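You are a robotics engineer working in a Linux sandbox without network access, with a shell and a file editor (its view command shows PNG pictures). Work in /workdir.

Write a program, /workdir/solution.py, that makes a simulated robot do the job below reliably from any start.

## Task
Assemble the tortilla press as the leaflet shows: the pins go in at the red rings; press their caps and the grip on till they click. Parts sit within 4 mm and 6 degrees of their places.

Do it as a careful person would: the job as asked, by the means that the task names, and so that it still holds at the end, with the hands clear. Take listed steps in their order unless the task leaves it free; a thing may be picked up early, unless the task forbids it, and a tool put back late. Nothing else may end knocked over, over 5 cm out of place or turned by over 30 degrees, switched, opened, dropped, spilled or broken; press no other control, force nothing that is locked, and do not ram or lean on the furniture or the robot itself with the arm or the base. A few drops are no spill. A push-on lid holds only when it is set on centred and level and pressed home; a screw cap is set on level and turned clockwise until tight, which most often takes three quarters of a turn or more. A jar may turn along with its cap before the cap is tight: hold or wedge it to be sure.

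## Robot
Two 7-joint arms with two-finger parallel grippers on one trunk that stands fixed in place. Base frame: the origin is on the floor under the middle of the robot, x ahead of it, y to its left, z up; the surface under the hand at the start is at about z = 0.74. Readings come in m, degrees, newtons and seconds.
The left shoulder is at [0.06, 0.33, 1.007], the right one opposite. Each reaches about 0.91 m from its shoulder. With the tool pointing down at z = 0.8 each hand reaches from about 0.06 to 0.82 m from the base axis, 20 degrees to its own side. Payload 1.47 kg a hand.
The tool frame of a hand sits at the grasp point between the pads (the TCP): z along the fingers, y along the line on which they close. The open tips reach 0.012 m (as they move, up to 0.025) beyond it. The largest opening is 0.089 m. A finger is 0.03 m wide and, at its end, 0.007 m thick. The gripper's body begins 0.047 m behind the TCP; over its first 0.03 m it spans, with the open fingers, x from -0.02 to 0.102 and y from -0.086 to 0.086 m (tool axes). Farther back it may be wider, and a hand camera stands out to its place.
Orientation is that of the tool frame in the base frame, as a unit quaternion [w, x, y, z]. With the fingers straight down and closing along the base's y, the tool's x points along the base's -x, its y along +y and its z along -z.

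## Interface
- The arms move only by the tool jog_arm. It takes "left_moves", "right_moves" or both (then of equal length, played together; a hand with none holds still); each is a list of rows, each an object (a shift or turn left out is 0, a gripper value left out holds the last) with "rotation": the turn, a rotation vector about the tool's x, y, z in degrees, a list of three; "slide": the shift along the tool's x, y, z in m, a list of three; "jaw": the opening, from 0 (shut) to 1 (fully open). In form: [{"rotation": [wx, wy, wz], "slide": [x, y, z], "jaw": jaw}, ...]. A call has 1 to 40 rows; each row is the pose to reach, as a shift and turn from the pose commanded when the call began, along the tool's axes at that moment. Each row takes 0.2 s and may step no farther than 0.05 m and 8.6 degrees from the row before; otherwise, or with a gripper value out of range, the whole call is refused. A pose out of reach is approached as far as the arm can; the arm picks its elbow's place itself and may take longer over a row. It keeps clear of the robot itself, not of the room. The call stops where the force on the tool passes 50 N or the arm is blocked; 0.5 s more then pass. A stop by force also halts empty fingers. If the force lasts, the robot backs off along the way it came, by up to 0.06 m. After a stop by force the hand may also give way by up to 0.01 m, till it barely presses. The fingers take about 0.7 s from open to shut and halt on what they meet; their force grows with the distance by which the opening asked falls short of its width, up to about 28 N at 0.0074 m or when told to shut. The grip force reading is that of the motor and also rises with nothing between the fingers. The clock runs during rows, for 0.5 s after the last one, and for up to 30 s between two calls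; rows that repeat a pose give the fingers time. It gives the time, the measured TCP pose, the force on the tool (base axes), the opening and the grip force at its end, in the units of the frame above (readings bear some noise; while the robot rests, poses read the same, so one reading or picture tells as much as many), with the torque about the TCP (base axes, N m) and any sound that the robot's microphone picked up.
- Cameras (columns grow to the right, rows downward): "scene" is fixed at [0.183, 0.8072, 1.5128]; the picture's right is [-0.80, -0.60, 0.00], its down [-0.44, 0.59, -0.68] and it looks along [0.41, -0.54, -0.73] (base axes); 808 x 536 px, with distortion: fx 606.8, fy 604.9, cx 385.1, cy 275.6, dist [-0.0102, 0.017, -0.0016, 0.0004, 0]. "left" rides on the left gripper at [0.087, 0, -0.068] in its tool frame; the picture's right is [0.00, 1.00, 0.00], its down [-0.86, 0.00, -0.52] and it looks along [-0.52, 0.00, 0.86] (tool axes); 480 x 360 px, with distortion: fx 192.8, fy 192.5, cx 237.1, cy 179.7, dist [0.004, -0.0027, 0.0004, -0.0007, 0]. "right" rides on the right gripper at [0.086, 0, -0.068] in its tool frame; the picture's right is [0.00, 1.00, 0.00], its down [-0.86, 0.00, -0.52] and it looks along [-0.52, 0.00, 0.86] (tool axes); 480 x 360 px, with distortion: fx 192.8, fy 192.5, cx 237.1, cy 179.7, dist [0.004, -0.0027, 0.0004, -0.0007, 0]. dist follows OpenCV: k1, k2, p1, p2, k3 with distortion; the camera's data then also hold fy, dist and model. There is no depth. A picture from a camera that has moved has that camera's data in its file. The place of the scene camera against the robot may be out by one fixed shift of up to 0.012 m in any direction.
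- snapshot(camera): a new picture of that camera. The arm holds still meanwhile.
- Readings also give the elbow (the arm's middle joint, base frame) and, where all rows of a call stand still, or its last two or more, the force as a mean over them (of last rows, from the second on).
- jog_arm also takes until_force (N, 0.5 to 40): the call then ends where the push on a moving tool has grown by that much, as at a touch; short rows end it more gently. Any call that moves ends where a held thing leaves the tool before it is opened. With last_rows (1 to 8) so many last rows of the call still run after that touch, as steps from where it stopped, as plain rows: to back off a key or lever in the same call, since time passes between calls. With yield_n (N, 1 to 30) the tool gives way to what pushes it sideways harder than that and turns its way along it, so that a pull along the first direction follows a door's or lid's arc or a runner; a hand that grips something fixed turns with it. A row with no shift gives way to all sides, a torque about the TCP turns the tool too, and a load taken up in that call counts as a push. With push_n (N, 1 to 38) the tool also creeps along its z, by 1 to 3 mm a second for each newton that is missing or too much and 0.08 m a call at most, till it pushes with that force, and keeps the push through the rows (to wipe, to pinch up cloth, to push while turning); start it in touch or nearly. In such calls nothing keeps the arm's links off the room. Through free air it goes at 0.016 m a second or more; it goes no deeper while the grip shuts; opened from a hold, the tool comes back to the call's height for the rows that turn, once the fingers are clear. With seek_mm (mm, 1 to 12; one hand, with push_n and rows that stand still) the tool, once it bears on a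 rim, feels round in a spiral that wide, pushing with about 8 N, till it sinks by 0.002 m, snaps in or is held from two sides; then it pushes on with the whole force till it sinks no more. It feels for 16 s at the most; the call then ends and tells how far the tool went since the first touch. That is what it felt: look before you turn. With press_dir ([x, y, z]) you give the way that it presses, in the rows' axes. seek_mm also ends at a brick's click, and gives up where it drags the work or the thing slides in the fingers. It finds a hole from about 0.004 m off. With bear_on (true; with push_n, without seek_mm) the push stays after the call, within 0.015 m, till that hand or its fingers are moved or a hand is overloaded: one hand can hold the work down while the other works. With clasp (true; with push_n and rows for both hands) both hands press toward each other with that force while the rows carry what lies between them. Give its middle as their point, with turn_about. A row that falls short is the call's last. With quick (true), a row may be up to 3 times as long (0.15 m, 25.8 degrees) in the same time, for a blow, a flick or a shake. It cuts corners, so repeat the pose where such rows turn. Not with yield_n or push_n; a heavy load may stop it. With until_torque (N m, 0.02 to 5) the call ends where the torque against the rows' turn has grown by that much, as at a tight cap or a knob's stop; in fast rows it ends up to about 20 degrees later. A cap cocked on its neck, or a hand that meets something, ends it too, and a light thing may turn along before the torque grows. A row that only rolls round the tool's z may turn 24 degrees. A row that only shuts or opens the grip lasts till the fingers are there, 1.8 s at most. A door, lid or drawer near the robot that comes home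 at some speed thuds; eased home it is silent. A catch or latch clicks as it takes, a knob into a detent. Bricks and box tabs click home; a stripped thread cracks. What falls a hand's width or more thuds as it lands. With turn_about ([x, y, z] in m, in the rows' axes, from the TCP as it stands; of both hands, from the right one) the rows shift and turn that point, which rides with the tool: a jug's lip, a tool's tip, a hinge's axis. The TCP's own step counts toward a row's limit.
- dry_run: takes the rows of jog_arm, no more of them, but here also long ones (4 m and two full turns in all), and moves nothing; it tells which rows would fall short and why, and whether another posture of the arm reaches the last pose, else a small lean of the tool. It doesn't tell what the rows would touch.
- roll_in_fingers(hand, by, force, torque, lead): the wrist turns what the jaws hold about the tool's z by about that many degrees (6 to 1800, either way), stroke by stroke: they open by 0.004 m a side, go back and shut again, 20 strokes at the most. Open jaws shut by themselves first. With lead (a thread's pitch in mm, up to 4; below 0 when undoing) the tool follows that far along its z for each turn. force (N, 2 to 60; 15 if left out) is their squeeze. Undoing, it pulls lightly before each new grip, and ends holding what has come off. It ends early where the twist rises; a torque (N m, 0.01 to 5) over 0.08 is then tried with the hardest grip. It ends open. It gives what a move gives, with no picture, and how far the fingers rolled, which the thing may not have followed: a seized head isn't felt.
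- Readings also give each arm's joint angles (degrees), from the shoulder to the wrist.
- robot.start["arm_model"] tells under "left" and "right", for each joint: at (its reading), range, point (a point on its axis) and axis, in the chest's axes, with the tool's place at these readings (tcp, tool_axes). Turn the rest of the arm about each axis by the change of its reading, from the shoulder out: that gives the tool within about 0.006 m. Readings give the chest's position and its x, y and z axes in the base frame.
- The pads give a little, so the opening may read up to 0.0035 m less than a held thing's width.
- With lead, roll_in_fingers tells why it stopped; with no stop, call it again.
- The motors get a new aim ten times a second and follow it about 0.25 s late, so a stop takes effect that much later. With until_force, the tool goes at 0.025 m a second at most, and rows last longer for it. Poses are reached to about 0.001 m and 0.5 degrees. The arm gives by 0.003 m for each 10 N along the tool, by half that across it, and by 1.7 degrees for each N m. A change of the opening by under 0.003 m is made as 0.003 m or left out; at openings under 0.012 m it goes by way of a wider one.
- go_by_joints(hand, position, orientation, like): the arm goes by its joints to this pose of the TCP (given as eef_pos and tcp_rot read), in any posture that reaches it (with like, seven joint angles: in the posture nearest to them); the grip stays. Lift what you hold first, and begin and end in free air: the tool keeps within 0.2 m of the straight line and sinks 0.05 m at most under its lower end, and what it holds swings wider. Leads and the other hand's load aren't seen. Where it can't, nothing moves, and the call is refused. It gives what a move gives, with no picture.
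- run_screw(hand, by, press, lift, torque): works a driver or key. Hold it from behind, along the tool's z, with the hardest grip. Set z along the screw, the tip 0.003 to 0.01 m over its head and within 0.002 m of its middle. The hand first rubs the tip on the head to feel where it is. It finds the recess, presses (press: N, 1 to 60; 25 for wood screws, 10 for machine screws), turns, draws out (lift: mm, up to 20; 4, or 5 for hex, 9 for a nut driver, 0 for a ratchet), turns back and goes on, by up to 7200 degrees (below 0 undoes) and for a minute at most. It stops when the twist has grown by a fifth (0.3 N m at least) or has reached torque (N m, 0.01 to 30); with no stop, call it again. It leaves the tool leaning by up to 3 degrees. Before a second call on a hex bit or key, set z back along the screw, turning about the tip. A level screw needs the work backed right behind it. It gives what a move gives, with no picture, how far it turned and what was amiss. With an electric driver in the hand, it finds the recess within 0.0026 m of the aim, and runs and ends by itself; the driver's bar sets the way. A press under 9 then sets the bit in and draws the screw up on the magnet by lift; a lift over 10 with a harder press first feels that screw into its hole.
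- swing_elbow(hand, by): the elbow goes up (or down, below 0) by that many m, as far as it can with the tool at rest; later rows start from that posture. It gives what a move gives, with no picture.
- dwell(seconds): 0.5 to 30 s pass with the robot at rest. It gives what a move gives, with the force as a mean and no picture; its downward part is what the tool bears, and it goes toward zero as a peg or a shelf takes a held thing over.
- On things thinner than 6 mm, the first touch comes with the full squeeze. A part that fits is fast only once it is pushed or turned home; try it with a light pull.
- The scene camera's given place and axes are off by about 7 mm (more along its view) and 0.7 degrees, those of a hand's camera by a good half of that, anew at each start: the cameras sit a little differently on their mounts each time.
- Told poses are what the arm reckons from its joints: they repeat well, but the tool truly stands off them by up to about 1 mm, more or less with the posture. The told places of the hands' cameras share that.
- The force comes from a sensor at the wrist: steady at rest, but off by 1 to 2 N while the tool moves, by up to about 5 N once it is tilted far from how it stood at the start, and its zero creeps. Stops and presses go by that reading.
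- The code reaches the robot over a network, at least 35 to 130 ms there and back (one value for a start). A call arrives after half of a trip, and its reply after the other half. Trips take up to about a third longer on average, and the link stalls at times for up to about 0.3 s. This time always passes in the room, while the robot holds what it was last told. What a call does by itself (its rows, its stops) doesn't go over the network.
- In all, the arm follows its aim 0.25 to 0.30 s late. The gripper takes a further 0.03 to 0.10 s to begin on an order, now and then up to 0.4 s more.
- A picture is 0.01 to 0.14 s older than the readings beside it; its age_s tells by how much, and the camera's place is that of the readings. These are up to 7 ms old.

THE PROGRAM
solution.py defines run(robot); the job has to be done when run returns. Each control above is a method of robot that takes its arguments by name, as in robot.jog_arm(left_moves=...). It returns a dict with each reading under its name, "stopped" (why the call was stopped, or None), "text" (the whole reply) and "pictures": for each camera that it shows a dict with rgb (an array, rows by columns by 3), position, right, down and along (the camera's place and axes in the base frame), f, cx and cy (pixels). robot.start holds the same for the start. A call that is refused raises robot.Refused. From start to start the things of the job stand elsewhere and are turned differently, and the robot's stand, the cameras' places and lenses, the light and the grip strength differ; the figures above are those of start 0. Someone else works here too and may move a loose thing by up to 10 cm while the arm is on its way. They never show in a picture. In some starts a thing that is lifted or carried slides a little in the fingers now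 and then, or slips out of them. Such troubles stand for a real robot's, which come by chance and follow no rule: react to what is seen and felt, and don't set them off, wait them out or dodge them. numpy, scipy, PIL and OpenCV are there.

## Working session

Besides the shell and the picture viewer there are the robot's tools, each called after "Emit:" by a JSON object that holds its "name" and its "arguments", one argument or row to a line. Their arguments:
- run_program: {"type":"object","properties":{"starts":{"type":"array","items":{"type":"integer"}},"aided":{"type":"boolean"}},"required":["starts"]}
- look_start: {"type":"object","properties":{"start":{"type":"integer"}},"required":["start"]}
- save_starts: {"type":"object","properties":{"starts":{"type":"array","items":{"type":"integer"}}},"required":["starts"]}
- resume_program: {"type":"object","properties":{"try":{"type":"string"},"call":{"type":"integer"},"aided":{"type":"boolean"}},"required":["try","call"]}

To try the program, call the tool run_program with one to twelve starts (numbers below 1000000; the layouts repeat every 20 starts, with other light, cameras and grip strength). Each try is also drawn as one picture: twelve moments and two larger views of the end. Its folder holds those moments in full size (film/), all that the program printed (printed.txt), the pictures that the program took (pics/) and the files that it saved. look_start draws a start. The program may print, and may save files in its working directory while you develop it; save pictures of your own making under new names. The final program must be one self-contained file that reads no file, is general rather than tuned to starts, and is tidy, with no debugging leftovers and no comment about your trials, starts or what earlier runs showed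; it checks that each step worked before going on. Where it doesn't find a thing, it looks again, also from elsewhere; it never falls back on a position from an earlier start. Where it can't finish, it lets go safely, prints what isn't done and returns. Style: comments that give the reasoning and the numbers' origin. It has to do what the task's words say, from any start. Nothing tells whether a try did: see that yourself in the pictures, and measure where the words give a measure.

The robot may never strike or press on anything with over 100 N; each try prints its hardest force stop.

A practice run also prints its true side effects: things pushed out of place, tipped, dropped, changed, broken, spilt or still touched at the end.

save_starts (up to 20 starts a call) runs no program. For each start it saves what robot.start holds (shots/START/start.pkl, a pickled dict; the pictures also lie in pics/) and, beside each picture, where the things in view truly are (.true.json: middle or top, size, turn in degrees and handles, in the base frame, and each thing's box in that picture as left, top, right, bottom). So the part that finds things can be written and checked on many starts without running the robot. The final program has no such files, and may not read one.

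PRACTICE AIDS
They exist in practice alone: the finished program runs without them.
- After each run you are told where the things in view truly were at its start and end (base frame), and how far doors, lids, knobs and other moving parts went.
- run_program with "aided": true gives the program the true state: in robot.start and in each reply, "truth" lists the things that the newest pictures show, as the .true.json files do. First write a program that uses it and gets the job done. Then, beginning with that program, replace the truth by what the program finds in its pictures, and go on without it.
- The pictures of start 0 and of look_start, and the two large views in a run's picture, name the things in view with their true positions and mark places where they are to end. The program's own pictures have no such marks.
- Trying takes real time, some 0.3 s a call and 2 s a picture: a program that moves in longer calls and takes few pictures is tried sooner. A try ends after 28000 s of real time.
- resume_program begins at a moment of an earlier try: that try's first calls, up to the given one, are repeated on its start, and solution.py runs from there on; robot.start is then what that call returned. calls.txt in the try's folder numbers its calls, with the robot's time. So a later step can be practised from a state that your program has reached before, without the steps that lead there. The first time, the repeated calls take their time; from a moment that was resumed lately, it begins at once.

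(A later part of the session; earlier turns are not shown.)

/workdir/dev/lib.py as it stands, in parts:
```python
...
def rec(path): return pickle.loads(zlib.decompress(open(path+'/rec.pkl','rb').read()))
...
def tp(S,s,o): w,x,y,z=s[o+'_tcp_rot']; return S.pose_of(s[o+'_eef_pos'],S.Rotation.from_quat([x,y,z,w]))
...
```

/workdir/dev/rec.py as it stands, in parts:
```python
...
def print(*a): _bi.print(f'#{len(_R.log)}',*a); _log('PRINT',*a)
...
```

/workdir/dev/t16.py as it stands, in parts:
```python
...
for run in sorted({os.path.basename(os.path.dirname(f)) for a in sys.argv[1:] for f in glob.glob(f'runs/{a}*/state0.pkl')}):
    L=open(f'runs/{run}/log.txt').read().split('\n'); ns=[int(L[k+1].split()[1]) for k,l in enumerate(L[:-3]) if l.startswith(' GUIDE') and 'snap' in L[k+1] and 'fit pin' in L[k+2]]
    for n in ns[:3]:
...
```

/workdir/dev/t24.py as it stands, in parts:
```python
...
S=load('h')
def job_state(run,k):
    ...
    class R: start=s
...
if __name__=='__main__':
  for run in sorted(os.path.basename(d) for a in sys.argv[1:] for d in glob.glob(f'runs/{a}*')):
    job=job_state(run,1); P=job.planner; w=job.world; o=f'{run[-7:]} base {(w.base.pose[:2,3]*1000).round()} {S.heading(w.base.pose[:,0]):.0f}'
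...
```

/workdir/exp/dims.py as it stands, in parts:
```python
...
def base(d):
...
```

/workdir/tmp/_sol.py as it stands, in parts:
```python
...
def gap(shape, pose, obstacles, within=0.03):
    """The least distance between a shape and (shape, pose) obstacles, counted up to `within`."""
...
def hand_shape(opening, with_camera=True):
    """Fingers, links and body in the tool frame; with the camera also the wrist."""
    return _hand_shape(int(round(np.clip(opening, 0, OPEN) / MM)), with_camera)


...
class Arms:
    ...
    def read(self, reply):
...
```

```bash
cd /workdir && cat > dev/t37.py <<'E'
import sys,re; sys.path.insert(0,'dev')
from t24 import *
for run in sorted(os.path.basename(d) for a in sys.argv[1:] for d in glob.glob(f'runs/{a}*')):
    L=open(f'runs/{run}/log.txt').read().split('\n')
    try: a=L.index("STEP lid's pin")
    except ValueError: continue
    job=job_state(run,1); w=job.world
    seg=[]
    for l in L[a:]:
        if 'EXAMINE' in l: break
        seg.append(l)
    plan=[l for l in seg if 'PLAN' in l][-1]; calls=[int(l.split()[1]) for l in seg if 'jog 6.0' in l]; shorts=[float(l.split()[1]) for l in seg if l.strip().startswith('short')]
    if not calls or len(calls)>9: continue
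    log=rec('runs/'+run)[1]; h='right' if ' right ' in plan else 'left'; o=''
    for c,s in zip(calls,shorts):
        if s<70:
            T=tp(S,log[c-1][2],h); R=np.linalg.inv(w.base.pose)@T
            o+=f" [s{s:.0f} gap{S.gap(S.hand_shape(.021),T,[(w.lid.shape,w.lid.pose)])*1000:.1f} y{R[1,3]*1000:.1f} z{R[2,3]*1000:.1f}]"
    print(run,plan.split()[-2],f"lidy{(np.linalg.inv(w.base.pose)@w.lid.pose)[1,3]*1000:.1f}",o,flush=True)
E
python dev/t37.py 015 012_start5[258] 012_start59 012_start6
```

```text
012_start52 91/21 lidy0.3  [s64 gap12.0 y111.7 z70.4] [s28 gap4.2 y111.8 z70.9] [s9 gap3.8 y111.7 z71.1]
012_start55 107/33 lidy0.2  [s64 gap11.5 y105.6 z74.4] [s29 gap4.4 y105.5 z75.2] [s15 gap3.7 y104.5 z75.2]
012_start58 90/33 lidy0.1  [s64 gap14.3 y104.8 z74.5] [s28 gap4.8 y105.1 z75.2] [s23 gap4.5 y105.0 z75.4]
012_start59 93/33 lidy1.0  [s64 gap10.8 y106.7 z74.2] [s30 gap4.7 y107.3 z75.4] [s28 gap4.3 y106.4 z75.7]
012_start62 86/21 lidy0.5  [s64 gap11.1 y115.4 z72.5] [s29 gap5.3 y114.4 z72.1] [s0 gap4.0 y114.2 z71.9]
012_start64 95/21 lidy-0.0  [s63 gap11.6 y111.8 z70.4] [s29 gap3.7 y111.1 z70.8] [s27 gap3.4 y110.8 z70.9]
012_start66 98/33 lidy0.5  [s64 gap10.8 y105.9 z76.4] [s27 gap4.8 y106.0 z76.6] [s0 gap4.5 y105.9 z76.3]
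012_start67 90/33 lidy-0.3  [s64 gap11.5 y105.0 z74.2] [s28 gap4.4 y105.5 z75.2] [s25 gap4.4 y103.8 z75.3]
015_start68 4/21 lidy0.8  [s64 gap11.5 y111.2 z70.6] [s28 gap4.2 y111.4 z71.4] [s-0 gap3.7 y111.3 z71.1]
015_start69 97/33 lidy0.7  [s64 gap12.3 y106.4 z76.9] [s27 gap5.1 y106.2 z76.5] [s0 gap4.7 y105.8 z76.1]
015_start70 93/33 lidy-0.3  [s64 gap11.2 y106.8 z72.1] [s34 gap4.5 y107.0 z73.3] [s33 gap4.8 y107.3 z73.8] [s33 gap4.9 y107.4 z73.8]
015_start71 101/33 lidy0.4  [s64 gap13.4 y104.6 z74.4] [s33 gap3.9 y104.6 z74.9] [s32 gap4.1 y104.7 z75.1]
015_start72 91/21 lidy0.3  [s64 gap13.7 y111.8 z71.9] [s28 gap4.6 y111.5 z72.2] [s24 gap4.7 y111.4 z72.2]
015_start73 79/33 lidy-0.3  [s64 gap10.8 y113.5 z72.3] [s29 gap5.6 y113.0 z72.6] [s2 gap4.3 y115.0 z72.2]
015_start74 -96/15 lidy0.6  [s64 gap11.2 y116.2 z72.1] [s28 gap3.6 y116.0 z72.3] [s-0 gap3.7 y116.5 z72.4]
015_start75 107/33 lidy0.5  [s64 gap11.0 y107.2 z76.9] [s27 gap5.2 y106.0 z76.8] [s-0 gap4.6 y106.3 z76.8]
015_start76 91/33 lidy0.4  [s63 gap10.9 y106.0 z72.5] [s35 gap4.8 y106.6 z73.9] [s34 gap4.9 y106.9 z74.2] [s34 gap4.8 y106.7 z74.2]
015_start77 99/33 lidy0.1  [s63 gap11.0 y107.0 z73.4] [s36 gap4.8 y106.1 z74.2] [s30 gap4.3 y106.2 z75.0] [s19 gap4.0 y105.8 z74.9]
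015_start78 90/33 lidy0.8  [s64 gap10.7 y106.0 z72.6] [s30 gap4.4 y105.9 z74.9] [s27 gap4.3 y105.1 z75.1]
015_start79 93/33 lidy-0.3  [s65 gap12.7 y103.9 z75.6] [s28 gap4.2 y103.4 z75.2] [s4 gap3.8 y103.9 z75.2]
```

```bash
cd /workdir && awk '/STEP grip/{f=1} f' runs/015_start69/log.txt | grep -v -E "fit " | cut -c1-230 | head -70
```

```text
STEP grip
 FIND_FRONT grip
  # 287 t666 jog   L [401.9, 519.3, 1001.1] 130/0 w88.3 F[0.29, -0.04, -0.06] el[0.0, 0.38, 1.3] 
  # 288 t668 jog 10.0  L [399.7, 520.5, 999.7] 130/0 w88.3 F[0.19, -0.05, 0.03] 
  # 289 t670 go_by_joints   L [399.6, 520.5, 999.8] 130/0 w88.3 F[0.4, -0.1, -0.1] el[0.03, 0.32, 1.3] 
  # 291 t675 jog   R [617.1, -110.2, 902.6] -30/20 w88.7 F[0.46, 0.93, -0.36] el[0.2, -0.3, 1.27] 
  # 292 t679 jog 10.0  R [617.8, -110.9, 825.9] -30/20 w88.7 F[0.28, 0.81, -0.17] 
  # 293 snap right
      signs 0.81 0.48
 PLAN grip left [638.3, -109.8, 772.3] 171/15 -> [689.3, 160.3, 850.8] -177/15 final
 PICK grip
  # 294 t684 jog 10.0  R [618.2, -110.4, 898.8] -30/20 w88.7 F[-0.18, 0.62, -0.5] 
  # 296 t688 jog   R [398.3, -520.1, 998.6] -130/0 w88.7 F[-0.14, 0.39, -0.08] el[0.03, -0.31, 1.3] 
  # 297 t690 jog 10.0  R [399.7, -519.3, 999.7] -130/0 w88.7 F[-0.06, 0.82, -0.21] 
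  # 298 t690 go_by_joints   R [399.6, -519.3, 999.7] -130/0 w88.7 F[-0.2, 0.7, -0.3] el[0.03, -0.32, 1.3] 
  # 300 t697 jog   L [624.7, -108.9, 890.5] 171/15 w33.2 F[0.36, -0.33, -0.19] el[0.27, 0.21, 1.17] 
  # 301 t701 jog 10.0  L [626.4, -107.7, 816.3] 171/15 w33.2 F[0.31, -0.38, 0.0] 
  # 302 snap left
  # 303 t704 jog 10.0  L [637.1, -109.8, 772.7] 171/15 w33.2 F[0.2, -0.23, -0.21] 
  # 304 t706 jog   L [637.1, -109.7, 772.8] 171/15 w24.8 F[0.2, -0.11, -0.03] el[0.3, 0.19, 1.12] 
  # 305 t712 jog 10.0  L [637.8, -110.0, 907.6] 171/15 w24.8 F[-0.07, 0.0, -0.45] 
  # 307 t716 jog   L [730.2, 162.8, 908.7] -177/15 w24.8 F[0.44, 0.06, -0.21] el[0.28, 0.31, 1.21] 
  # 308 t719 jog 10.0  L [731.5, 162.4, 850.8] -177/15 w24.8 F[0.5, 0.03, -0.3] 
  # 310 t724 jog   R [615.8, -28.6, 1026.1] -180/40 w88.7 F[0.88, 1.24, 0.36] el[0.21, -0.31, 1.26] 
  # 311 snap right
    sight [43.3, 2.9, 0.4]
 PRESS [43.3, 2.9, 0.4]
  # 312 snap left
    line_up [-0.1, 0.5, -0.0]
  # 314 t733 jog   R [435.2, 121.7, 927.0] -21/40 w0.0 F[0.45, 0.88, -0.02] el[0.13, -0.26, 1.29] 
  # 315 t735 jog   R [417.0, 138.0, 916.7] -5/41 w0.0 F[0.76, 0.81, 0.09] el[0.13, -0.24, 1.28] 
  # 316 t739 jog 10.0  R [416.3, 137.5, 842.2] -5/41 w0.0 F[0.54, 0.97, 0.11] 
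  # 317 t741 jog 4.0  R [441.3, 139.6, 842.0] -5/41 w0.0 F[0.4, 0.98, 0.16] 
  # 318 t746 jog 4.0  L [690.3, 163.0, 850.7] -176/14 w24.8 F[4.52, 0.28, -0.87] stopped in row 19 (left hand): the force on the tool changed by as much as was asked; the commanded pose now lies on the row's line, as far along as 
    short 1.9
  # 319 t747 jog   L [689.6, 163.8, 852.4] -176/15 w24.8 F[5.84, 0.2, -0.55] R [439.3, 140.2, 841.0] -4/41 w0.0 F[-4.62, -0.31, 0.41] 
  # 320 t749 jog   L [689.2, 163.8, 854.4] -176/15 w24.8 F[10.45, -0.41, -0.25] R [439.4, 140.9, 840.2] -4/41 w0.0 F[-8.66, -2.89, 0.52] 
  # 321 t750 jog   L [688.5, 164.6, 856.5] -176/16 w24.8 F[14.81, -0.28, 0.33] R [439.6, 140.6, 839.6] -4/40 w0.0 F[-12.93, -4.07, 0.65] 
  # 322 t752 jog   L [687.4, 164.7, 858.2] -176/16 w24.8 F[19.34, -0.42, 0.06] R [439.9, 140.7, 839.1] -4/40 w0.0 F[-17.51, -5.65, 2.14] heard: snap
  # 323 t754 jog   L [688.2, 162.8, 851.1] -176/14 w24.8 F[1.38, 0.01, 0.73] R [438.8, 140.2, 841.2] -5/41 w0.0 F[-0.11, 1.04, 0.16] 
  # 324 t755 jog   L [688.2, 162.8, 851.1] -176/14 w29.1 F[0.4, 0.04, 0.11] el[0.27, 0.32, 1.22] 
  # 325 t758 jog 10.0  L [677.6, 162.3, 894.4] -176/14 w29.1 F[0.38, 0.02, -0.17] 
  # 326 t760 jog 10.0  R [419.3, 139.0, 841.6] -5/41 w0.0 F[0.9, 0.95, 0.12] 
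 EXAMINE [-0.3, 1.0, 0.3]
  # 327 t763 jog 10.0  R [419.1, 139.1, 903.1] -5/41 w0.0 F[0.38, 0.65, 0.03] 
  # 328 dry right hand would fall short: row 18, 19, 20, 21, 22, 23, 24, 25, 26 (row 18: joint 5, 7 at its end (1 is at the shoulder); short by 0.006 m and 2.0 degrees; another posture of the arm reaches the last pose)
  # 329 dry right hand would fall short: row 18, 19, 20, 21, 22, 23, 24, 25, 26 (row 18: joint 3, 7 at its end (1 is at the shoulder); short by 0.031 m and 10.0 degrees; another posture of the arm reaches the last pose)
  # 330 dry right hand would fall short: row 17, 18, 19, 20, 21, 22, 23, 24, 25, 26 (row 17: joint 3, 7 at its end (1 is at the shoulder); short by 0.016 m and 5.0 degrees; another posture of the arm reaches the last pose)
  # 331 dry right hand would fall short: row 16, 17, 18, 19, 20, 21, 22, 23, 24, 25, 26 (row 16: joint 3, 7 at its end (1 is at the shoulder); short by 0.019 m and 6.0 degrees; another posture of the arm reaches the last pose)
  # 332 t765 swing_elbow   R [419.1, 139.0, 903.2] -5/41 w0.0 F[0.2, 1.0, -0.1] el[0.1, -0.16, 1.25] right hand out of reach, approached as far as the arm can: row 1
  # 333 dry right hand would fall short: row 18, 19, 20, 21, 22, 23, 24, 25, 26 (row 18: joint 5, 7 at its end (1 is at the shoulder); short by 0.005 m and 2.0 degrees; another posture of the arm reaches the last pose)
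  # 334 dry right hand would fall short: row 18, 19, 20, 21, 22, 23, 24, 25, 26 (row 18: joint 3, 7 at its end (1 is at the shoulder); short by 0.031 m and 10.0 degrees; another posture of the arm reaches the last pose)
  # 335 dry right hand would fall short: row 17, 18, 19, 20, 21, 22, 23, 24, 25, 26 (row 17: joint 3, 7 at its end (1 is at the shoulder); short by 0.016 m and 5.0 degrees; another posture of the arm reaches the last pose)
  # 336 dry right hand would fall short: row 16, 17, 18, 19, 20, 21, 22, 23, 24, 25, 26 (row 16: joint 3, 7 at its end (1 is at the shoulder); short by 0.019 m and 6.0 degrees; another posture of the arm reaches the last pose)
  # 337 t767 jog 10.0  L [677.5, 162.3, 902.8] -176/14 w29.1 F[0.53, -0.12, 0.04] 
  # 339 t772 jog   L [400.0, 520.5, 999.2] 130/0 w29.1 F[0.1, 0.13, 0.04] el[0.03, 0.31, 1.3] 
  # 340 t773 go_by_joints   L [400.1, 520.5, 999.1] 130/0 w29.1 F[0.3, 0.1, -0.1] el[0.03, 0.31, 1.3] 
  # 341 dry right hand would fall short: row 18, 19, 20, 21, 22, 23, 24, 25, 26 (row 18: joint 5, 7 at its end (1 is at the shoulder); short by 0.005 m and 2.0 degrees; another posture of the arm reaches the last pose)
  # 342 dry right hand would fall short: row 18, 19, 20, 21, 22, 23, 24, 25, 26 (row 18: joint 3, 7 at its end (1 is at the shoulder); short by 0.031 m and 10.0 degrees; another posture of the arm reaches the last pose)
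  # 343 dry right hand would fall short: row 17, 18, 19, 20, 21, 22, 23, 24, 25, 26 (row 17: joint 3, 7 at its end (1 is at the shoulder); short by 0.016 m and 5.0 degrees; another posture of the arm reaches the last pose)
  # 344 dry right hand would fall short: row 16, 17, 18, 19, 20, 21, 22, 23, 24, 25, 26 (row 16: joint 3, 7 at its end (1 is at the shoulder); short by 0.019 m and 6.0 degrees; another posture of the arm reaches the last pose)
  # 345 t775 swing_elbow   R [419.4, 138.9, 903.4] -5/41 w0.0 F[0.6, 0.4, 0.1] el[0.12, -0.18, 1.26] right hand out of reach, approached as far as the arm can: row 1
  # 346 dry right hand would fall short: row 18, 19, 20, 21, 22, 23, 24, 25, 26 (row 18: joint 5, 7 at its end (1 is at the shoulder); short by 0.005 m and 2.0 degrees; another posture of the arm reaches the last pose)
  # 347 dry right hand would fall short: row 18, 19, 20, 21, 22, 23, 24, 25, 26 (row 18: joint 3, 7 at its end (1 is at the shoulder); short by 0.03 m and 10.0 degrees; another posture of the arm reaches the last pose)
  # 348 dry right hand would fall short: row 17, 18, 19, 20, 21, 22, 23, 24, 25, 26 (row 17: joint 3, 7 at its end (1 is at the shoulder); short by 0.016 m and 5.0 degrees; another posture of the arm reaches the last pose)
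  # 349 dry right hand would fall short: row 16, 17, 18, 19, 20, 21, 22, 23, 24, 25, 26 (row 16: joint 3, 7 at its end (1 is at the shoulder); short by 0.018 m and 6.0 degrees; another posture of the arm reaches the last pose)
PRINT grip: the right arm finds no way to where it is needed
 EXAMINE [-0.3, 1.0, 0.3]
  # 350 dry right hand would fall short: row 18, 19, 20, 21, 22 (row 18: the arm is stretched; short by 0.006 m and 6.0 degrees; another posture of the arm reaches the last pose)
  # 351 dry right hand would fall short: row 21, 22 (row 21: joint 5, 7 at its end (1 is at the shoulder); short by 0.106 m and 0.0 degrees; another posture of the arm reaches the last pose)
```

```bash
cd /workdir && wc -l src/*.py && cat src/a_geometry.py src/b_parts.py
```

```text
   211 src/a_geometry.py
   185 src/b_parts.py
   417 src/c_vision.py
   222 src/d_world.py
   153 src/e_arms.py
   339 src/f_planner.py
   342 src/g_handler.py
   420 src/h_job.py
  2289 total
"""Assemble a tortilla press with two arms.

The leaflet's order is: lid on the base, pin through the short posts, its cap, lever between the
tall posts, pin through them, its cap, grip on the lever's peg. Pins enter at the red rings.

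Every part has a model made of convex solids. It is found by its colour and outline, then measured
by fitting the model's edges to the pictures of the hand cameras. Grasps are not fixed: they are
chosen from many, by reach and clearance, both where the part lies and where it is to go. Each step
ends with a look at its result, and is repeated from the state that this look shows if it failed.

Poses are 4 x 4 matrices in metres, angles are degrees, and model dimensions are millimetres.
"""
import contextlib
import copy
import itertools
from functools import cached_property, lru_cache

import cv2
import numpy as np
from numpy.linalg import inv, norm
from scipy.spatial import ConvexHull
from scipy.spatial.transform import Rotation

MM = 1e-3
BENCH = 0.74  # height of the work surface, from the task
UP = np.array([0.0, 0.0, 1.0])
SIDE = {"left": 1, "right": -1}
OTHER = {"left": "right", "right": "left"}


class Setback(Exception):
    """An action did not go as planned; the step can be tried again after a new look."""


# ---------------------------------------------------------------------------------------- geometry

def unit(v):
    return v / np.maximum(norm(v, axis=-1, keepdims=True), 1e-12)


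def ramp(value, zero, one):
    """0 at `zero`, 1 at `one`, linear between them and constant outside."""
    return np.clip((value - zero) / (one - zero), 0, 1)


def wrap(angle):
    return (angle + 180) % 360 - 180


def pose_of(place, rotation):
    pose = np.eye(4)
    pose[:3, :3], pose[:3, 3] = rotation.as_matrix(), place
    return pose


def frame(x=0.0, y=0.0, z=0.0, yaw=0.0, pitch=0.0, roll=0.0):
    return pose_of((x, y, z), Rotation.from_euler("ZYX", (yaw, pitch, roll), degrees=True))


def twist(step):
    """The pose for a shift and a rotation vector (in radians), as six numbers."""
    return pose_of(step[:3], Rotation.from_rotvec(step[3:]))


def untwist(pose):
    return np.r_[pose[:3, 3], Rotation.from_matrix(pose[:3, :3]).as_rotvec()]


def carry(pose, points):
    """Points as seen from outside one pose, or outside each of a stack of poses."""
    if pose.ndim == 2:
        return points @ pose[:3, :3].T + pose[:3, 3]
    return points @ np.swapaxes(pose[..., :3, :3], -1, -2) + pose[..., None, :3, 3]


def shifted(pose, by):
    moved = pose.copy()
    moved[..., :3, 3] += by
    return moved


def apart(a, b):
    """Distance and angle between two poses."""
    step = untwist(inv(a) @ b)
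    return norm(step[:3]), np.degrees(norm(step[3:]))


def between(a, b, share):
    return a @ twist(share * untwist(inv(a) @ b))


def heading(vector):
    return np.degrees(np.arctan2(vector[..., 1], vector[..., 0]))


def box(xs, ys, zs):
    return np.array(list(itertools.product(xs, ys, zs)), float) * MM


def rod(stations, sides, axis=0, at=(0, 0, 0)):
    """A prism or cone along one axis, from (place on the axis, width across flats) pairs."""
    angles = (np.arange(sides) + 0.5) * 2 * np.pi / sides
    ring = np.c_[np.cos(angles), np.sin(angles)] / 2 / np.cos(np.pi / sides)
    corners = np.vstack([np.c_[np.full(sides, place), ring * width] for place, width in stations])
    return (np.roll(corners, axis, axis=1) + at) * MM


class Shape:
    """A union of convex solids, with points along its edges for edge fitting and clearance tests.

    `circles` are holes and painted rings on upright faces: (centre, outward normal, diameter).
    """

    def __init__(self, solids, circles=(), spacing=4 * MM):
        self.solids = solids
        self.corners = np.vstack(solids)
        self.low, self.high = self.corners.min(0), self.corners.max(0)
        hulls = [ConvexHull(solid) for solid in solids]
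        planes = [np.unique(hull.equations.round(6), axis=0) for hull in hulls]
        self.planes = np.vstack(planes)
        self.first_plane = np.cumsum([0] + [len(p) for p in planes[:-1]])
        rows = [row for index, hull in enumerate(hulls) for row in self._edges(hull, index, spacing)]
        for centre, normal, diameter in circles:
            across = np.cross(normal, UP)
            for angle in np.arange(16) * np.pi / 8:
                out = UP * np.cos(angle) + across * np.sin(angle)
                rows.append(np.r_[(centre + out * diameter / 2) * MM, np.cross(normal, out),
                                  normal, normal, 1, diameter * MM * np.pi / 16, -1])
        rows = np.array(rows)
        self.points, self.tangents, self.normal_a, self.normal_b = np.split(rows[:, :12], 4, axis=1)
        self.sharp, self.lengths, self.solid_of = rows[:, 12] > 0, rows[:, 13], rows[:, 14].astype(int)
        # An evenly spread rank for each point, to thin them out in far views (golden ratio steps).
        self.rank = np.arange(len(rows)) * 0.618034 % 1

    @staticmethod
    def _edges(hull, index, spacing):
        for facet, corners in enumerate(hull.simplices):
            for opposite, neighbour in enumerate(hull.neighbors[facet]):
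                a, b = hull.equations[facet, :3], hull.equations[neighbour, :3]
                if neighbour < facet or a @ b > 0.9995:
                    continue
                start, end = hull.points[np.delete(corners, opposite)]
                length = norm(end - start)
                count = max(1, int(length / spacing))
                sharp = a @ b < 0.85  # facets of round parts show only on the outline
                for share in (np.arange(count) + 0.5) / count:
                    yield np.r_[start + share * (end - start), (end - start) / length, a, b, sharp,
                                length / count, index]

    def distance(self, points):
        """Distance of points from the shape, negative inside; beside a corner it errs low."""
        heights = points @ self.planes[:, :3].T + self.planes[:, 3]
        return np.maximum.reduceat(heights, self.first_plane, axis=-1).min(-1)

    def near(self, points, within):
        """Like distance, but only up to `within`, which spares the work for far points."""
        close = ((points > self.low - within) & (points < self.high + within)).all(-1)
        result = np.full(close.shape, within)
        if close.any():
            result[close] = np.minimum(self.distance(points[close]), within)
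        return result

    def hides(self, eye, points, grown=0.0):
        """Whether the line from each point to the eye passes through the shape."""
        height = points @ self.planes[:, :3].T + self.planes[:, 3] - grown
        rate = (eye - points) @ self.planes[:, :3].T
        crossing = -height / np.where(rate == 0, 1e-12, rate)
        enter = np.maximum.reduceat(np.where(rate < 0, crossing, 0), self.first_plane, axis=1)
        leave = np.minimum.reduceat(np.where(rate < 0, 1, crossing), self.first_plane, axis=1)
        return (np.maximum(enter, 0) < np.minimum(leave, 1)).any(1)


def gap(shape, pose, obstacles, within=0.03):
    """The least distance between a shape and (shape, pose) obstacles, counted up to `within`."""
    least = within
    for other, other_pose in obstacles:
        relative = inv(other_pose) @ pose
        corners = carry(relative, shape.corners)
        if (corners.min(0) > other.high + within).any() or (corners.max(0) < other.low - within).any():
            continue
        least = min(least, other.near(np.vstack([corners, carry(relative, shape.points)]), within).min(),
                    shape.near(carry(inv(relative), other.points), within).min())
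    return least


def corner_gaps(shape, poses, obstacles, within=0.01):
    """A quick, hopeful version of gap for many poses at once, from the shape's corners alone."""
    corners = carry(poses, shape.corners)
    low, high = corners.reshape(-1, 3).min(0, initial=9), corners.reshape(-1, 3).max(0, initial=-9)
    least = np.full(poses.shape[:-2], within)
    for other, pose in obstacles:
        span = carry(pose, other.corners)
        if (span.min(0) < high + within).all() and (span.max(0) > low - within).all():
            least = np.minimum(least, other.near(carry(inv(pose), corners), within).min(-1))
    return least


def cheapest(costs, extra, limit=np.inf, slack=0.0):
    """The least sum of a table of costs and a slow `extra(*index) -> (cost, result)`, and its result.

    Once there is a result, entries that could beat it by no more than `slack` are passed over.
    """
    best = limit, None
    for flat in np.argsort(costs, axis=None):
        index = np.unravel_index(flat, costs.shape)
        if costs[index] + slack * (best[1] is not None) >= best[0]:
            break
        cost, result = extra(*index)
        if costs[index] + cost < best[0]:
            best = costs[index] + cost, result
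    return best

# ------------------------------------------------------------------------------------------ models
# All dimensions were measured on pictures of the parts and of the gripper, taken from many sides.

OPEN = 0.089  # largest opening
PAD_HALF_WIDTH, PAD_LENGTH, PAD_THICKNESS = 14.8, 38, 7.4
# The told place of either hand camera in its tool frame (picture right, down, along).
TOLD_MOUNT = twist(np.array([0.0866, 0, -0.0679, -0.4259, -0.4262, 1.5286]))


def tip_reach(opening):
    """How far the fingertips stand beyond the TCP: they swing on 55 mm links, 12 mm when open."""
    return (12 + np.sqrt(55 ** 2 - (opening / MM / 2 - 9) ** 2) - 42.04) * MM


@lru_cache(maxsize=None)
def _hand_shape(millimetres, with_camera):
    tip, y, x = tip_reach(millimetres * MM) / MM, millimetres / 2, PAD_HALF_WIDTH
    root = tip - PAD_LENGTH
    solids = [box((-20, 20), (-50, 50), (-47, -80))]
    for k in (1, -1):
        solids += [box((-x, x), (k * y, k * (y + PAD_THICKNESS)), (tip, root)),
                   box((-10, 10), (k * y, k * (y + 11.5)), (tip - 12, root)),
                   np.vstack([box((-17, 17), (k * y, k * (y + 17)), (root, -60)),
                              box((-17, 17), (k * (y + 42),), (root - 18, -60))])]
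    if with_camera:
        solids += [np.vstack([box((-20, 20), (-50, 50), (-80,)), box((-42, 42), (-52, 52), (-110, -170))]),
                   rod([(-300, 104), (-170, 104)], 8, axis=2),
                   np.vstack([box((65, 115), (-25, 25), (-52, -105)), box((30,), (-12, 12), (-130, -150))])]
    return Shape(solids, spacing=6 * MM)


def hand_shape(opening, with_camera=True):
    """Fingers, links and body in the tool frame; with the camera also the wrist."""
    return _hand_shape(int(round(np.clip(opening, 0, OPEN) / MM)), with_camera)


class Pinch:
    """Two opposite faces that the pads can take: the frame's y is the line of closing."""

    def __init__(self, pose, width, half_x, half_z, slides):
        self.pose, self.width, self.slides = pose, width * MM, slides
        self.face = box(np.arange(1 - half_x, half_x, 2), (0,), np.linspace(-0.9, 0.9, 7) * half_z)
        self.most_covered = min(1, PAD_HALF_WIDTH / half_x)


class Kind:
    """What is known about one sort of part.

    outlines: for the search, (poses in which it can lie on a level, height, rectangles of its top view);
              the first pose is the usual one, and the others come about only by a fall
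    turns:    angles by which an outline is ambiguous
    bore:     where along x its mouth is, and how wide
    nose:     how many of its solids, the last ones, tell its front from its back
    """

    def __init__(self, shape, colour, outlines=(), turns=(0,), pinches=(), bore=None, nose=0):
        self.shape, self.colour, self.outlines = shape, colour, outlines
        self.turns, self.pinches, self.bore = turns, pinches, bore
        self.nose = Part("nose", Kind(Shape(shape.solids[-nose:], spacing=2 * MM), colour)) if nose else None
        self.body = Shape(shape.solids[:-nose], spacing=1) if nose else None
        self.steel = (shape.solid_of == 1) & (colour == "grey")  # the edge points of a pin's shaft
        # Points well inside the solids: wherever they are seen, the part's colour must show.
        middles = np.array([solid.mean(0) for solid in shape.solids])
        keep = (shape.solid_of >= 0) & (shape.rank < 150 / len(shape.rank))
        self.inside = 0.6 * shape.points[keep] + 0.4 * middles[shape.solid_of[keep]]


# The press frame has its origin on the bench under the middle of the plate, x toward the red
# rings and y toward the short posts. Both bores are given as (y, z).
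LID_BORE, LEVER_BORE = (116.5, 54.8), (-117.2, 91.2)
POST_INNER, POST_OUTER, POST_NEAR, POST_FAR = 19.6, 41.4, 97, 137
PLATE_TOP, LID_SEAT, RING = 28.9, 29.9, 33  # rounded edges make the plate look lower than it is
RIB_TOP, LID_HOLE = 46.0, (116.3, 24.3)  # in the lid's frame: origin under the middle of its plate
LEVER_HALF, LEVER_HIGH, LEVER_HOLE = 97, 27.5, (-79.4, 14.2)  # origin under the middle of the bar
PEG_END = 126
HEAD_HALF, PIN_END = 8.3, 107  # pins, caps and the grip point along x, the way that they go on
CAP_HALF, CAP_DEPTH = 9.3, 13
GRIP_HALF = 34.9


def post_outline(side, bore):
    """One post as a solid and its circles; both bores lie 20 mm under the tops of their posts."""
    (y, z), end = bore, np.sign(bore[0])
    solid = box((side * POST_INNER, side * POST_OUTER), (end * POST_NEAR, end * POST_FAR), (4, z + 19.5))
    circles = [(np.array([side * POST_OUTER, y, z]), (side, 0, 0), 11),
               (np.array([side * POST_INNER, y, z]), (-side, 0, 0), 11)]
    return solid, circles + [(np.array([POST_OUTER, y, z]), (1, 0, 0), RING)] * (side > 0)


def landmark_kinds(bore):
    """What a hand sees past its load at either end of a bore: the red ring, and the far post."""
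    ring = rod([(POST_OUTER - 0.2, RING), (POST_OUTER, RING)], 32, at=(0, *bore))
    post, holes = post_outline(-1, bore)
    return Kind(Shape([ring], post_outline(1, bore)[1][:1]), "red"), Kind(Shape([post], holes), "brown")


def base_kind():
    solids, circles, pinches = [box((-94.6, 94.6), (-94.6, 94.6), (4, PLATE_TOP))], [], []
    for bore in (LID_BORE, LEVER_BORE):
        end = np.sign(bore[0])
        solids.append(box((-POST_INNER, POST_INNER), (end * POST_NEAR, end * POST_FAR), (4, 27.2)))
        for side in (1, -1):
            solid, its_circles = post_outline(side, bore)
            solids.append(solid)
            circles += its_circles
            # To slide the base, the pads take the top 30 mm of a post across its 40 mm side.
            pinches.append(Pinch(frame(*solid.mean(0)[:2], solid[:, 2].max() - 15 * MM), 40, 11, 15, (0,)))
    outline = ([np.eye(4)], PLATE_TOP, [(-95, 95, -95, 95), (-41, 41, -137, 137)])
    return Kind(Shape(solids, circles), "brown", [outline], (0, 90, 180, 270), pinches, nose=2)


def lid_kind():
    half = 17.7
    shape = Shape([box((-94.5, 94.5), (-94.5, 94.5), (0, 16.6)),
                   box((-half, half), (-84.5, 98), (16.6, RIB_TOP)),
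                   box((-half, half), (99.3, 135), (5, RIB_TOP))],
                  [(np.array([k * half, *LID_HOLE]), (k, 0, 0), 11) for k in (1, -1)])
    # The tongue puts the centre of mass 9 mm off the middle of the plate.
    pinch = Pinch(frame(0, 9 * MM, 32 * MM, yaw=90), 2 * half, 15, 14, (0,))
    outline = ([np.eye(4)], 17, [(-95, 95, -95, 95), (-18, 18, 95, 135)])
    return Kind(shape, "tan", [outline], (0, 90, 180, 270), [pinch], nose=1)


def lever_kind():
    half, middle = 17.8, LEVER_HOLE[1]
    shape = Shape([box((-half, half), (-LEVER_HALF, LEVER_HALF), (0, LEVER_HIGH)),
                   rod([(LEVER_HALF, 11.6), (PEG_END - 4, 11.6), (PEG_END, 8)], 16, 1, (0, 0, middle))],
                  [(np.array([k * half, *LEVER_HOLE]), (k, 0, 0), 11) for k in (1, -1)])
    pinches = [Pinch(frame(0, 3 * MM, 14 * MM, yaw=90), 2 * half, 94, 13, range(-30, 61, 15))]
    pinches.append(Pinch(frame(0, 3 * MM, 14 * MM, yaw=90, roll=90), LEVER_HIGH, 94, 17, (-15, 0, 15)))
    rests = [np.eye(4), frame(-middle * MM, 0, half * MM, pitch=90)]
    outline = (rests, 20, [(-18, 18, -97, 97), (-6, 6, 97, 126)])
    return Kind(shape, "tan", [outline], (0, 180), pinches, nose=1)


def flats(width, half_length, slides, rolls=(0,)):
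    """Pinches on opposite flats of an octagon that lies along x; a flat is 0.414 widths wide."""
    return [Pinch(frame(roll=roll), width, half_length, 0.207 * width, slides) for roll in rolls]


def pin_kind():
    shape = Shape([rod([(-HEAD_HALF, 21), (HEAD_HALF, 21)], 8),
                   rod([(HEAD_HALF, 9.9), (PIN_END - 5, 9.9), (PIN_END, 5.6)], 16)], spacing=3 * MM)
    # It lies level in its rest; on the bench it dips by (21 - 9.9) / 2 over its shaft's length.
    rectangles = [(-8, 8, -10, 10), (8, 106, -5, 5)]
    outlines = [([frame(z=11 * MM, pitch=3.4)], 9, rectangles), ([frame(z=20.3 * MM)], 20, rectangles)]
    return Kind(shape, "grey", outlines, (0,), flats(21, HEAD_HALF, range(-15, 16, 3)))


def cap_kind():
    shape = Shape([rod([(-CAP_HALF - 1.5, 18), (-CAP_HALF, 21), (CAP_HALF, 21)], 8)], spacing=2.5 * MM)
    rests = [frame(z=10.5 * MM), frame(z=CAP_HALF * MM, pitch=90), frame(z=(CAP_HALF + 1.5) * MM, pitch=-90)]
    pinches = flats(21, CAP_HALF, range(-15, 16, 3), (0, 45, 90, 135))
    pinches.append(Pinch(frame(x=-0.7 * MM, yaw=90), 2 * CAP_HALF + 1.5, 8, 8, (-5, 0, 5)))
    outline = (rests, 11, [(-11, 11, -11, 11)])
    return Kind(shape, "dark", [outline], range(0, 180, 30), pinches, (CAP_HALF, 10.3))


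def grip_kind():
    shape = Shape([rod([(-GRIP_HALF, 17), (6 - GRIP_HALF, 24.6), (GRIP_HALF, 24.6)], 8)], spacing=3 * MM)
    outline = ([frame(z=12.5 * MM)], 13, [(-35, 35, -13, 13)])
    return Kind(shape, "red", [outline], (0, 180), flats(24.9, GRIP_HALF, range(-15, 16, 5)), (GRIP_HALF, 14))


def rest_kind():
    shape = Shape([box((k * 22, k * 30), (-41.8, 41.8), (0, 20.8)) for k in (1, -1)])
    return Kind(shape, "tan")


class Part:
    """One thing on the bench."""

    def __init__(self, name, kind):
        self.name, self.kind, self.shape = name, kind, kind.shape
        self.pose = self.last_place = None
        self.front_known = False  # from afar, the two ends of most parts look alike
        self.fallen = False  # if so it may stand on end, or lie tilted on something
        # While it is held: by which hand, the tool's pose in the part's frame, the width, and whence.
        self.hand = self.grasp = self.width = self.origin = None

    @property
    def upended(self):
        """Whether it stands on its end or, the lever, on its side."""
        return abs(self.pose[2, 0]) > 0.8
```

```bash
cd /workdir && cat src/e_arms.py
```

```text
# -------------------------------------------------------------------------------------------- arms

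FINGERS_DOWN = np.diag([-1.0, 1, -1, 1])  # with the camera looking along x


def tool_at(place, spin=0.0, lean=(0.0, 0.0)):
    """A tool pose: fingers down, the camera facing `spin`, then leant by a rotation vector's x and y."""
    turn = Rotation.from_rotvec([*lean, 0], degrees=True) * Rotation.from_euler("z", spin, degrees=True)
    return pose_of(place, turn) @ FINGERS_DOWN


def spin_and_lean(tool):
    fingers = tool[:3, 2]
    lean = unit(np.cross(-UP, fingers))[:2] * np.degrees(np.arccos(np.clip(-fingers[2], -1, 1)))
    return heading((inv(tool_at((0, 0, 0), 0, lean)) @ tool)[:, 0] * (1, -1, 1, 1)), lean


def shoulder(hand):
    return np.array([0.06, 0.33 * SIDE[hand], 1.007])


def posture(hand, tools):
    """Estimate the shoulder-to-wrist distance, the last joint's angle, the wrist and the raised elbow.

    Lengths are those of robot.start["arm_model"]: upper arm 0.298, forearm 0.351 with its axis 13
    degrees off that line, and the wrist 0.247 behind the TCP and 0.076 beside the tool's axis.
    """
    axis = tools[..., :3, 2]
    flange = tools[..., :3, 3] - 0.247 * axis - shoulder(hand)

    def across(vector):
        return vector - (vector * axis).sum(-1, keepdims=True) * axis

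    def rising(vector, pitch):
        return np.concatenate([unit(vector[..., :2]) * np.cos(pitch), np.sin(pitch)], -1)

    outward = offset = unit(across(flange))
    for _ in range(3):
        wrist = flange - 0.076 * offset
        span = norm(wrist, axis=-1, keepdims=True)
        bend = np.arccos(np.clip((span ** 2 + 0.351 ** 2 - 0.298 ** 2) / (2 * span * 0.351), -1, 1))
        pitch = np.arcsin(wrist[..., 2:] / span) - bend
        # The elbow swings a little to keep the wrist outward.
        offset = unit(across(rising(wrist, pitch - np.radians(13))) + 0.35 * outward)
    roll = np.arctan2((tools[..., :3, 1] * offset).sum(-1), (tools[..., :3, 0] * offset).sum(-1))
    elbow = wrist - 0.351 * rising(wrist, pitch)
    return span[..., 0], SIDE[hand] * np.degrees(roll), wrist + shoulder(hand), elbow + shoulder(hand)


def limb(hand, tools):
    """Points along the camera, the hand and the forearm."""
    wrist, elbow = (point[..., None, :] for point in posture(hand, tools)[2:])
    on_hand = carry(tools, np.array([(0.08, 0, -0.08), (0, 0, -0.09), (0, 0, -0.17), (0, 0, -0.25)]))
    return np.concatenate([on_hand, wrist + (elbow - wrist) * np.c_[[0, 0.25, 0.5, 0.75, 1]]], -2)


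class Arms:
    """The robot's readings and its plain moves."""

    def __init__(self, robot):
        self.robot = robot
        self.tool, self.opening, self.force, self.roll = {}, {}, {}, {}
        self.failed = {hand: [] for hand in SIDE}  # poses that proved out of reach
        self.clicked = False
        self.read(robot.start)

    def read(self, reply):
        for hand in SIDE:
            w, x, y, z = reply[f"{hand}_tcp_rot"]
            self.tool[hand] = pose_of(reply[f"{hand}_eef_pos"], Rotation.from_quat([x, y, z, w]))
            self.opening[hand] = reply[f"{hand}_width"]
            self.force[hand] = np.array(reply.get(f"{hand}_mean force", reply[f"{hand}_force"]))
            self.roll[hand] = reply[f"{hand}_joint angles"][6]
        self.clicked |= any(sound in str(reply.get("heard")) for sound in ("snap", "click"))
        return reply.get("stopped")

    def strain(self, hand, tools):
        """A cost for poses near the end of the reach (0.649) or of the last joint, or far from upright."""
        span, roll = posture(hand, tools)[:2]
        lean = np.degrees(np.arccos(np.clip(-tools[..., 2, 2], -1, 1)))
        cost = 1.5 * ramp(span, 0.55, 0.635) ** 2 + ramp(np.abs(roll), 110, 168) ** 2 + 0.4 * (lean / 45) ** 2
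        out = (span > 0.635) | (span < 0.27) | (np.abs(roll) > 168) | (lean > 56)
        for pose in self.failed[hand]:
            out |= norm(tools[..., :3, :] - pose[:3], axis=-2) @ (1, 1, 1, 6) < 0.9
        return np.where(out, np.inf, cost)

    def rows(self, hand, poses):
        rows, last = [], np.zeros(3)
        for pose in poses:
            step = untwist(inv(self.tool[hand]) @ pose)
            turn = np.degrees(step[3:])
            last = min((turn, turn - 360 * unit(turn)), key=lambda option: norm(option - last))
            rows.append({"slide": step[:3].tolist(), "rotation": last.tolist()})
        return rows

    def follow(self, hand, waypoints, opening=None, pace=0.035, **options):
        """Go through the waypoints at `pace` metres a row. Returns why the move stopped, or None."""
        poses, last = [], self.tool[hand]
        for waypoint in waypoints:
            distance, angle = apart(last, waypoint)
            count = int(max(distance / pace, angle / 7.5)) + 1
            poses += [between(last, waypoint, (k + 1) / count) for k in range(count)]
            last = waypoint
        while poses:
            chunk, poses = poses[:30], poses[30:]
            rows = self.rows(hand, chunk + chunk[-1:] * 2)  # repeated rows let the arm settle
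            if opening is not None:
                rows[0]["jaw"] = float(np.clip(opening / OPEN, 0, 1))
            stopped = self.read(self.robot.jog_arm(**{f"{hand}_moves": rows}, **options))
            distance, angle = apart(self.tool[hand], chunk[-1])
            if stopped or distance > 0.01 or angle > 5:
                return stopped or "the arm fell short"
        return None

    def set_jaw(self, hand, opening):
        self.read(self.robot.jog_arm(**{f"{hand}_moves": [{"jaw": float(np.clip(opening / OPEN, 0, 1))}] * 2}))

    def shift_both(self, shifts):
        """Shift the aim of each hand, in the base frame, and read the forces at rest."""
        count = int(max(map(norm, shifts.values())) / 0.005) + 1
        moves = {f"{hand}_moves": [{"slide": (self.tool[hand][:3, :3].T @ shift * min(1, k / count)).tolist()}
                                   for k in range(1, count + 4)] for hand, shift in shifts.items()}
        return self.read(self.robot.jog_arm(**moves))

    def reaches(self, hand, waypoints):
        if len(waypoints) > 40:  # the most that one call takes
            waypoints = waypoints[1:-4:2] + waypoints[-4:]
        reply = self.robot.dry_run(**{f"{hand}_moves": self.rows(hand, waypoints)})
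        return "fall short" not in reply["text"]

    def raise_elbow(self, hand):
        self.read(self.robot.swing_elbow(hand=hand, by=0.2))

    def reset_posture(self, hand):
        """Long turns make the elbow drift inward: bring it up and a little out again, in free air."""
        tool = self.tool[hand]
        bearing = -SIDE[hand] * heading(tool[:3, 3] - shoulder(hand))
        x, y, z, w = Rotation.from_matrix(tool[:3, :3]).as_quat()
        like = [float(bearing - 20), 20, 25, 100, -10, 75, float(posture(hand, tool)[1])]
        with contextlib.suppress(self.robot.Refused):
            self.read(self.robot.go_by_joints(hand=hand, position=tool[:3, 3].tolist(), orientation=[w, x, y, z],
                                              like=like))

    def arc(self, hand, start, goal):
        """Poses from one to the other, spinning the way round that the last joint allows."""
        (spin, lean), (end_spin, end_lean) = spin_and_lean(start), spin_and_lean(goal)
        expected = SIDE[hand] * (posture(hand, goal)[1] - self.roll[hand])
        turn = expected + wrap(end_spin - spin - expected)
        count = int(max(norm(goal[:3, 3] - start[:3, 3]) / 0.03, (abs(turn) + norm(end_lean - lean)) / 13)) + 1
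        return [tool_at(start[:3, 3] + share * (goal[:3, 3] - start[:3, 3]), spin + share * turn,
                        lean + share * (end_lean - lean)) for share in np.linspace(0, 1, count + 1)]
```

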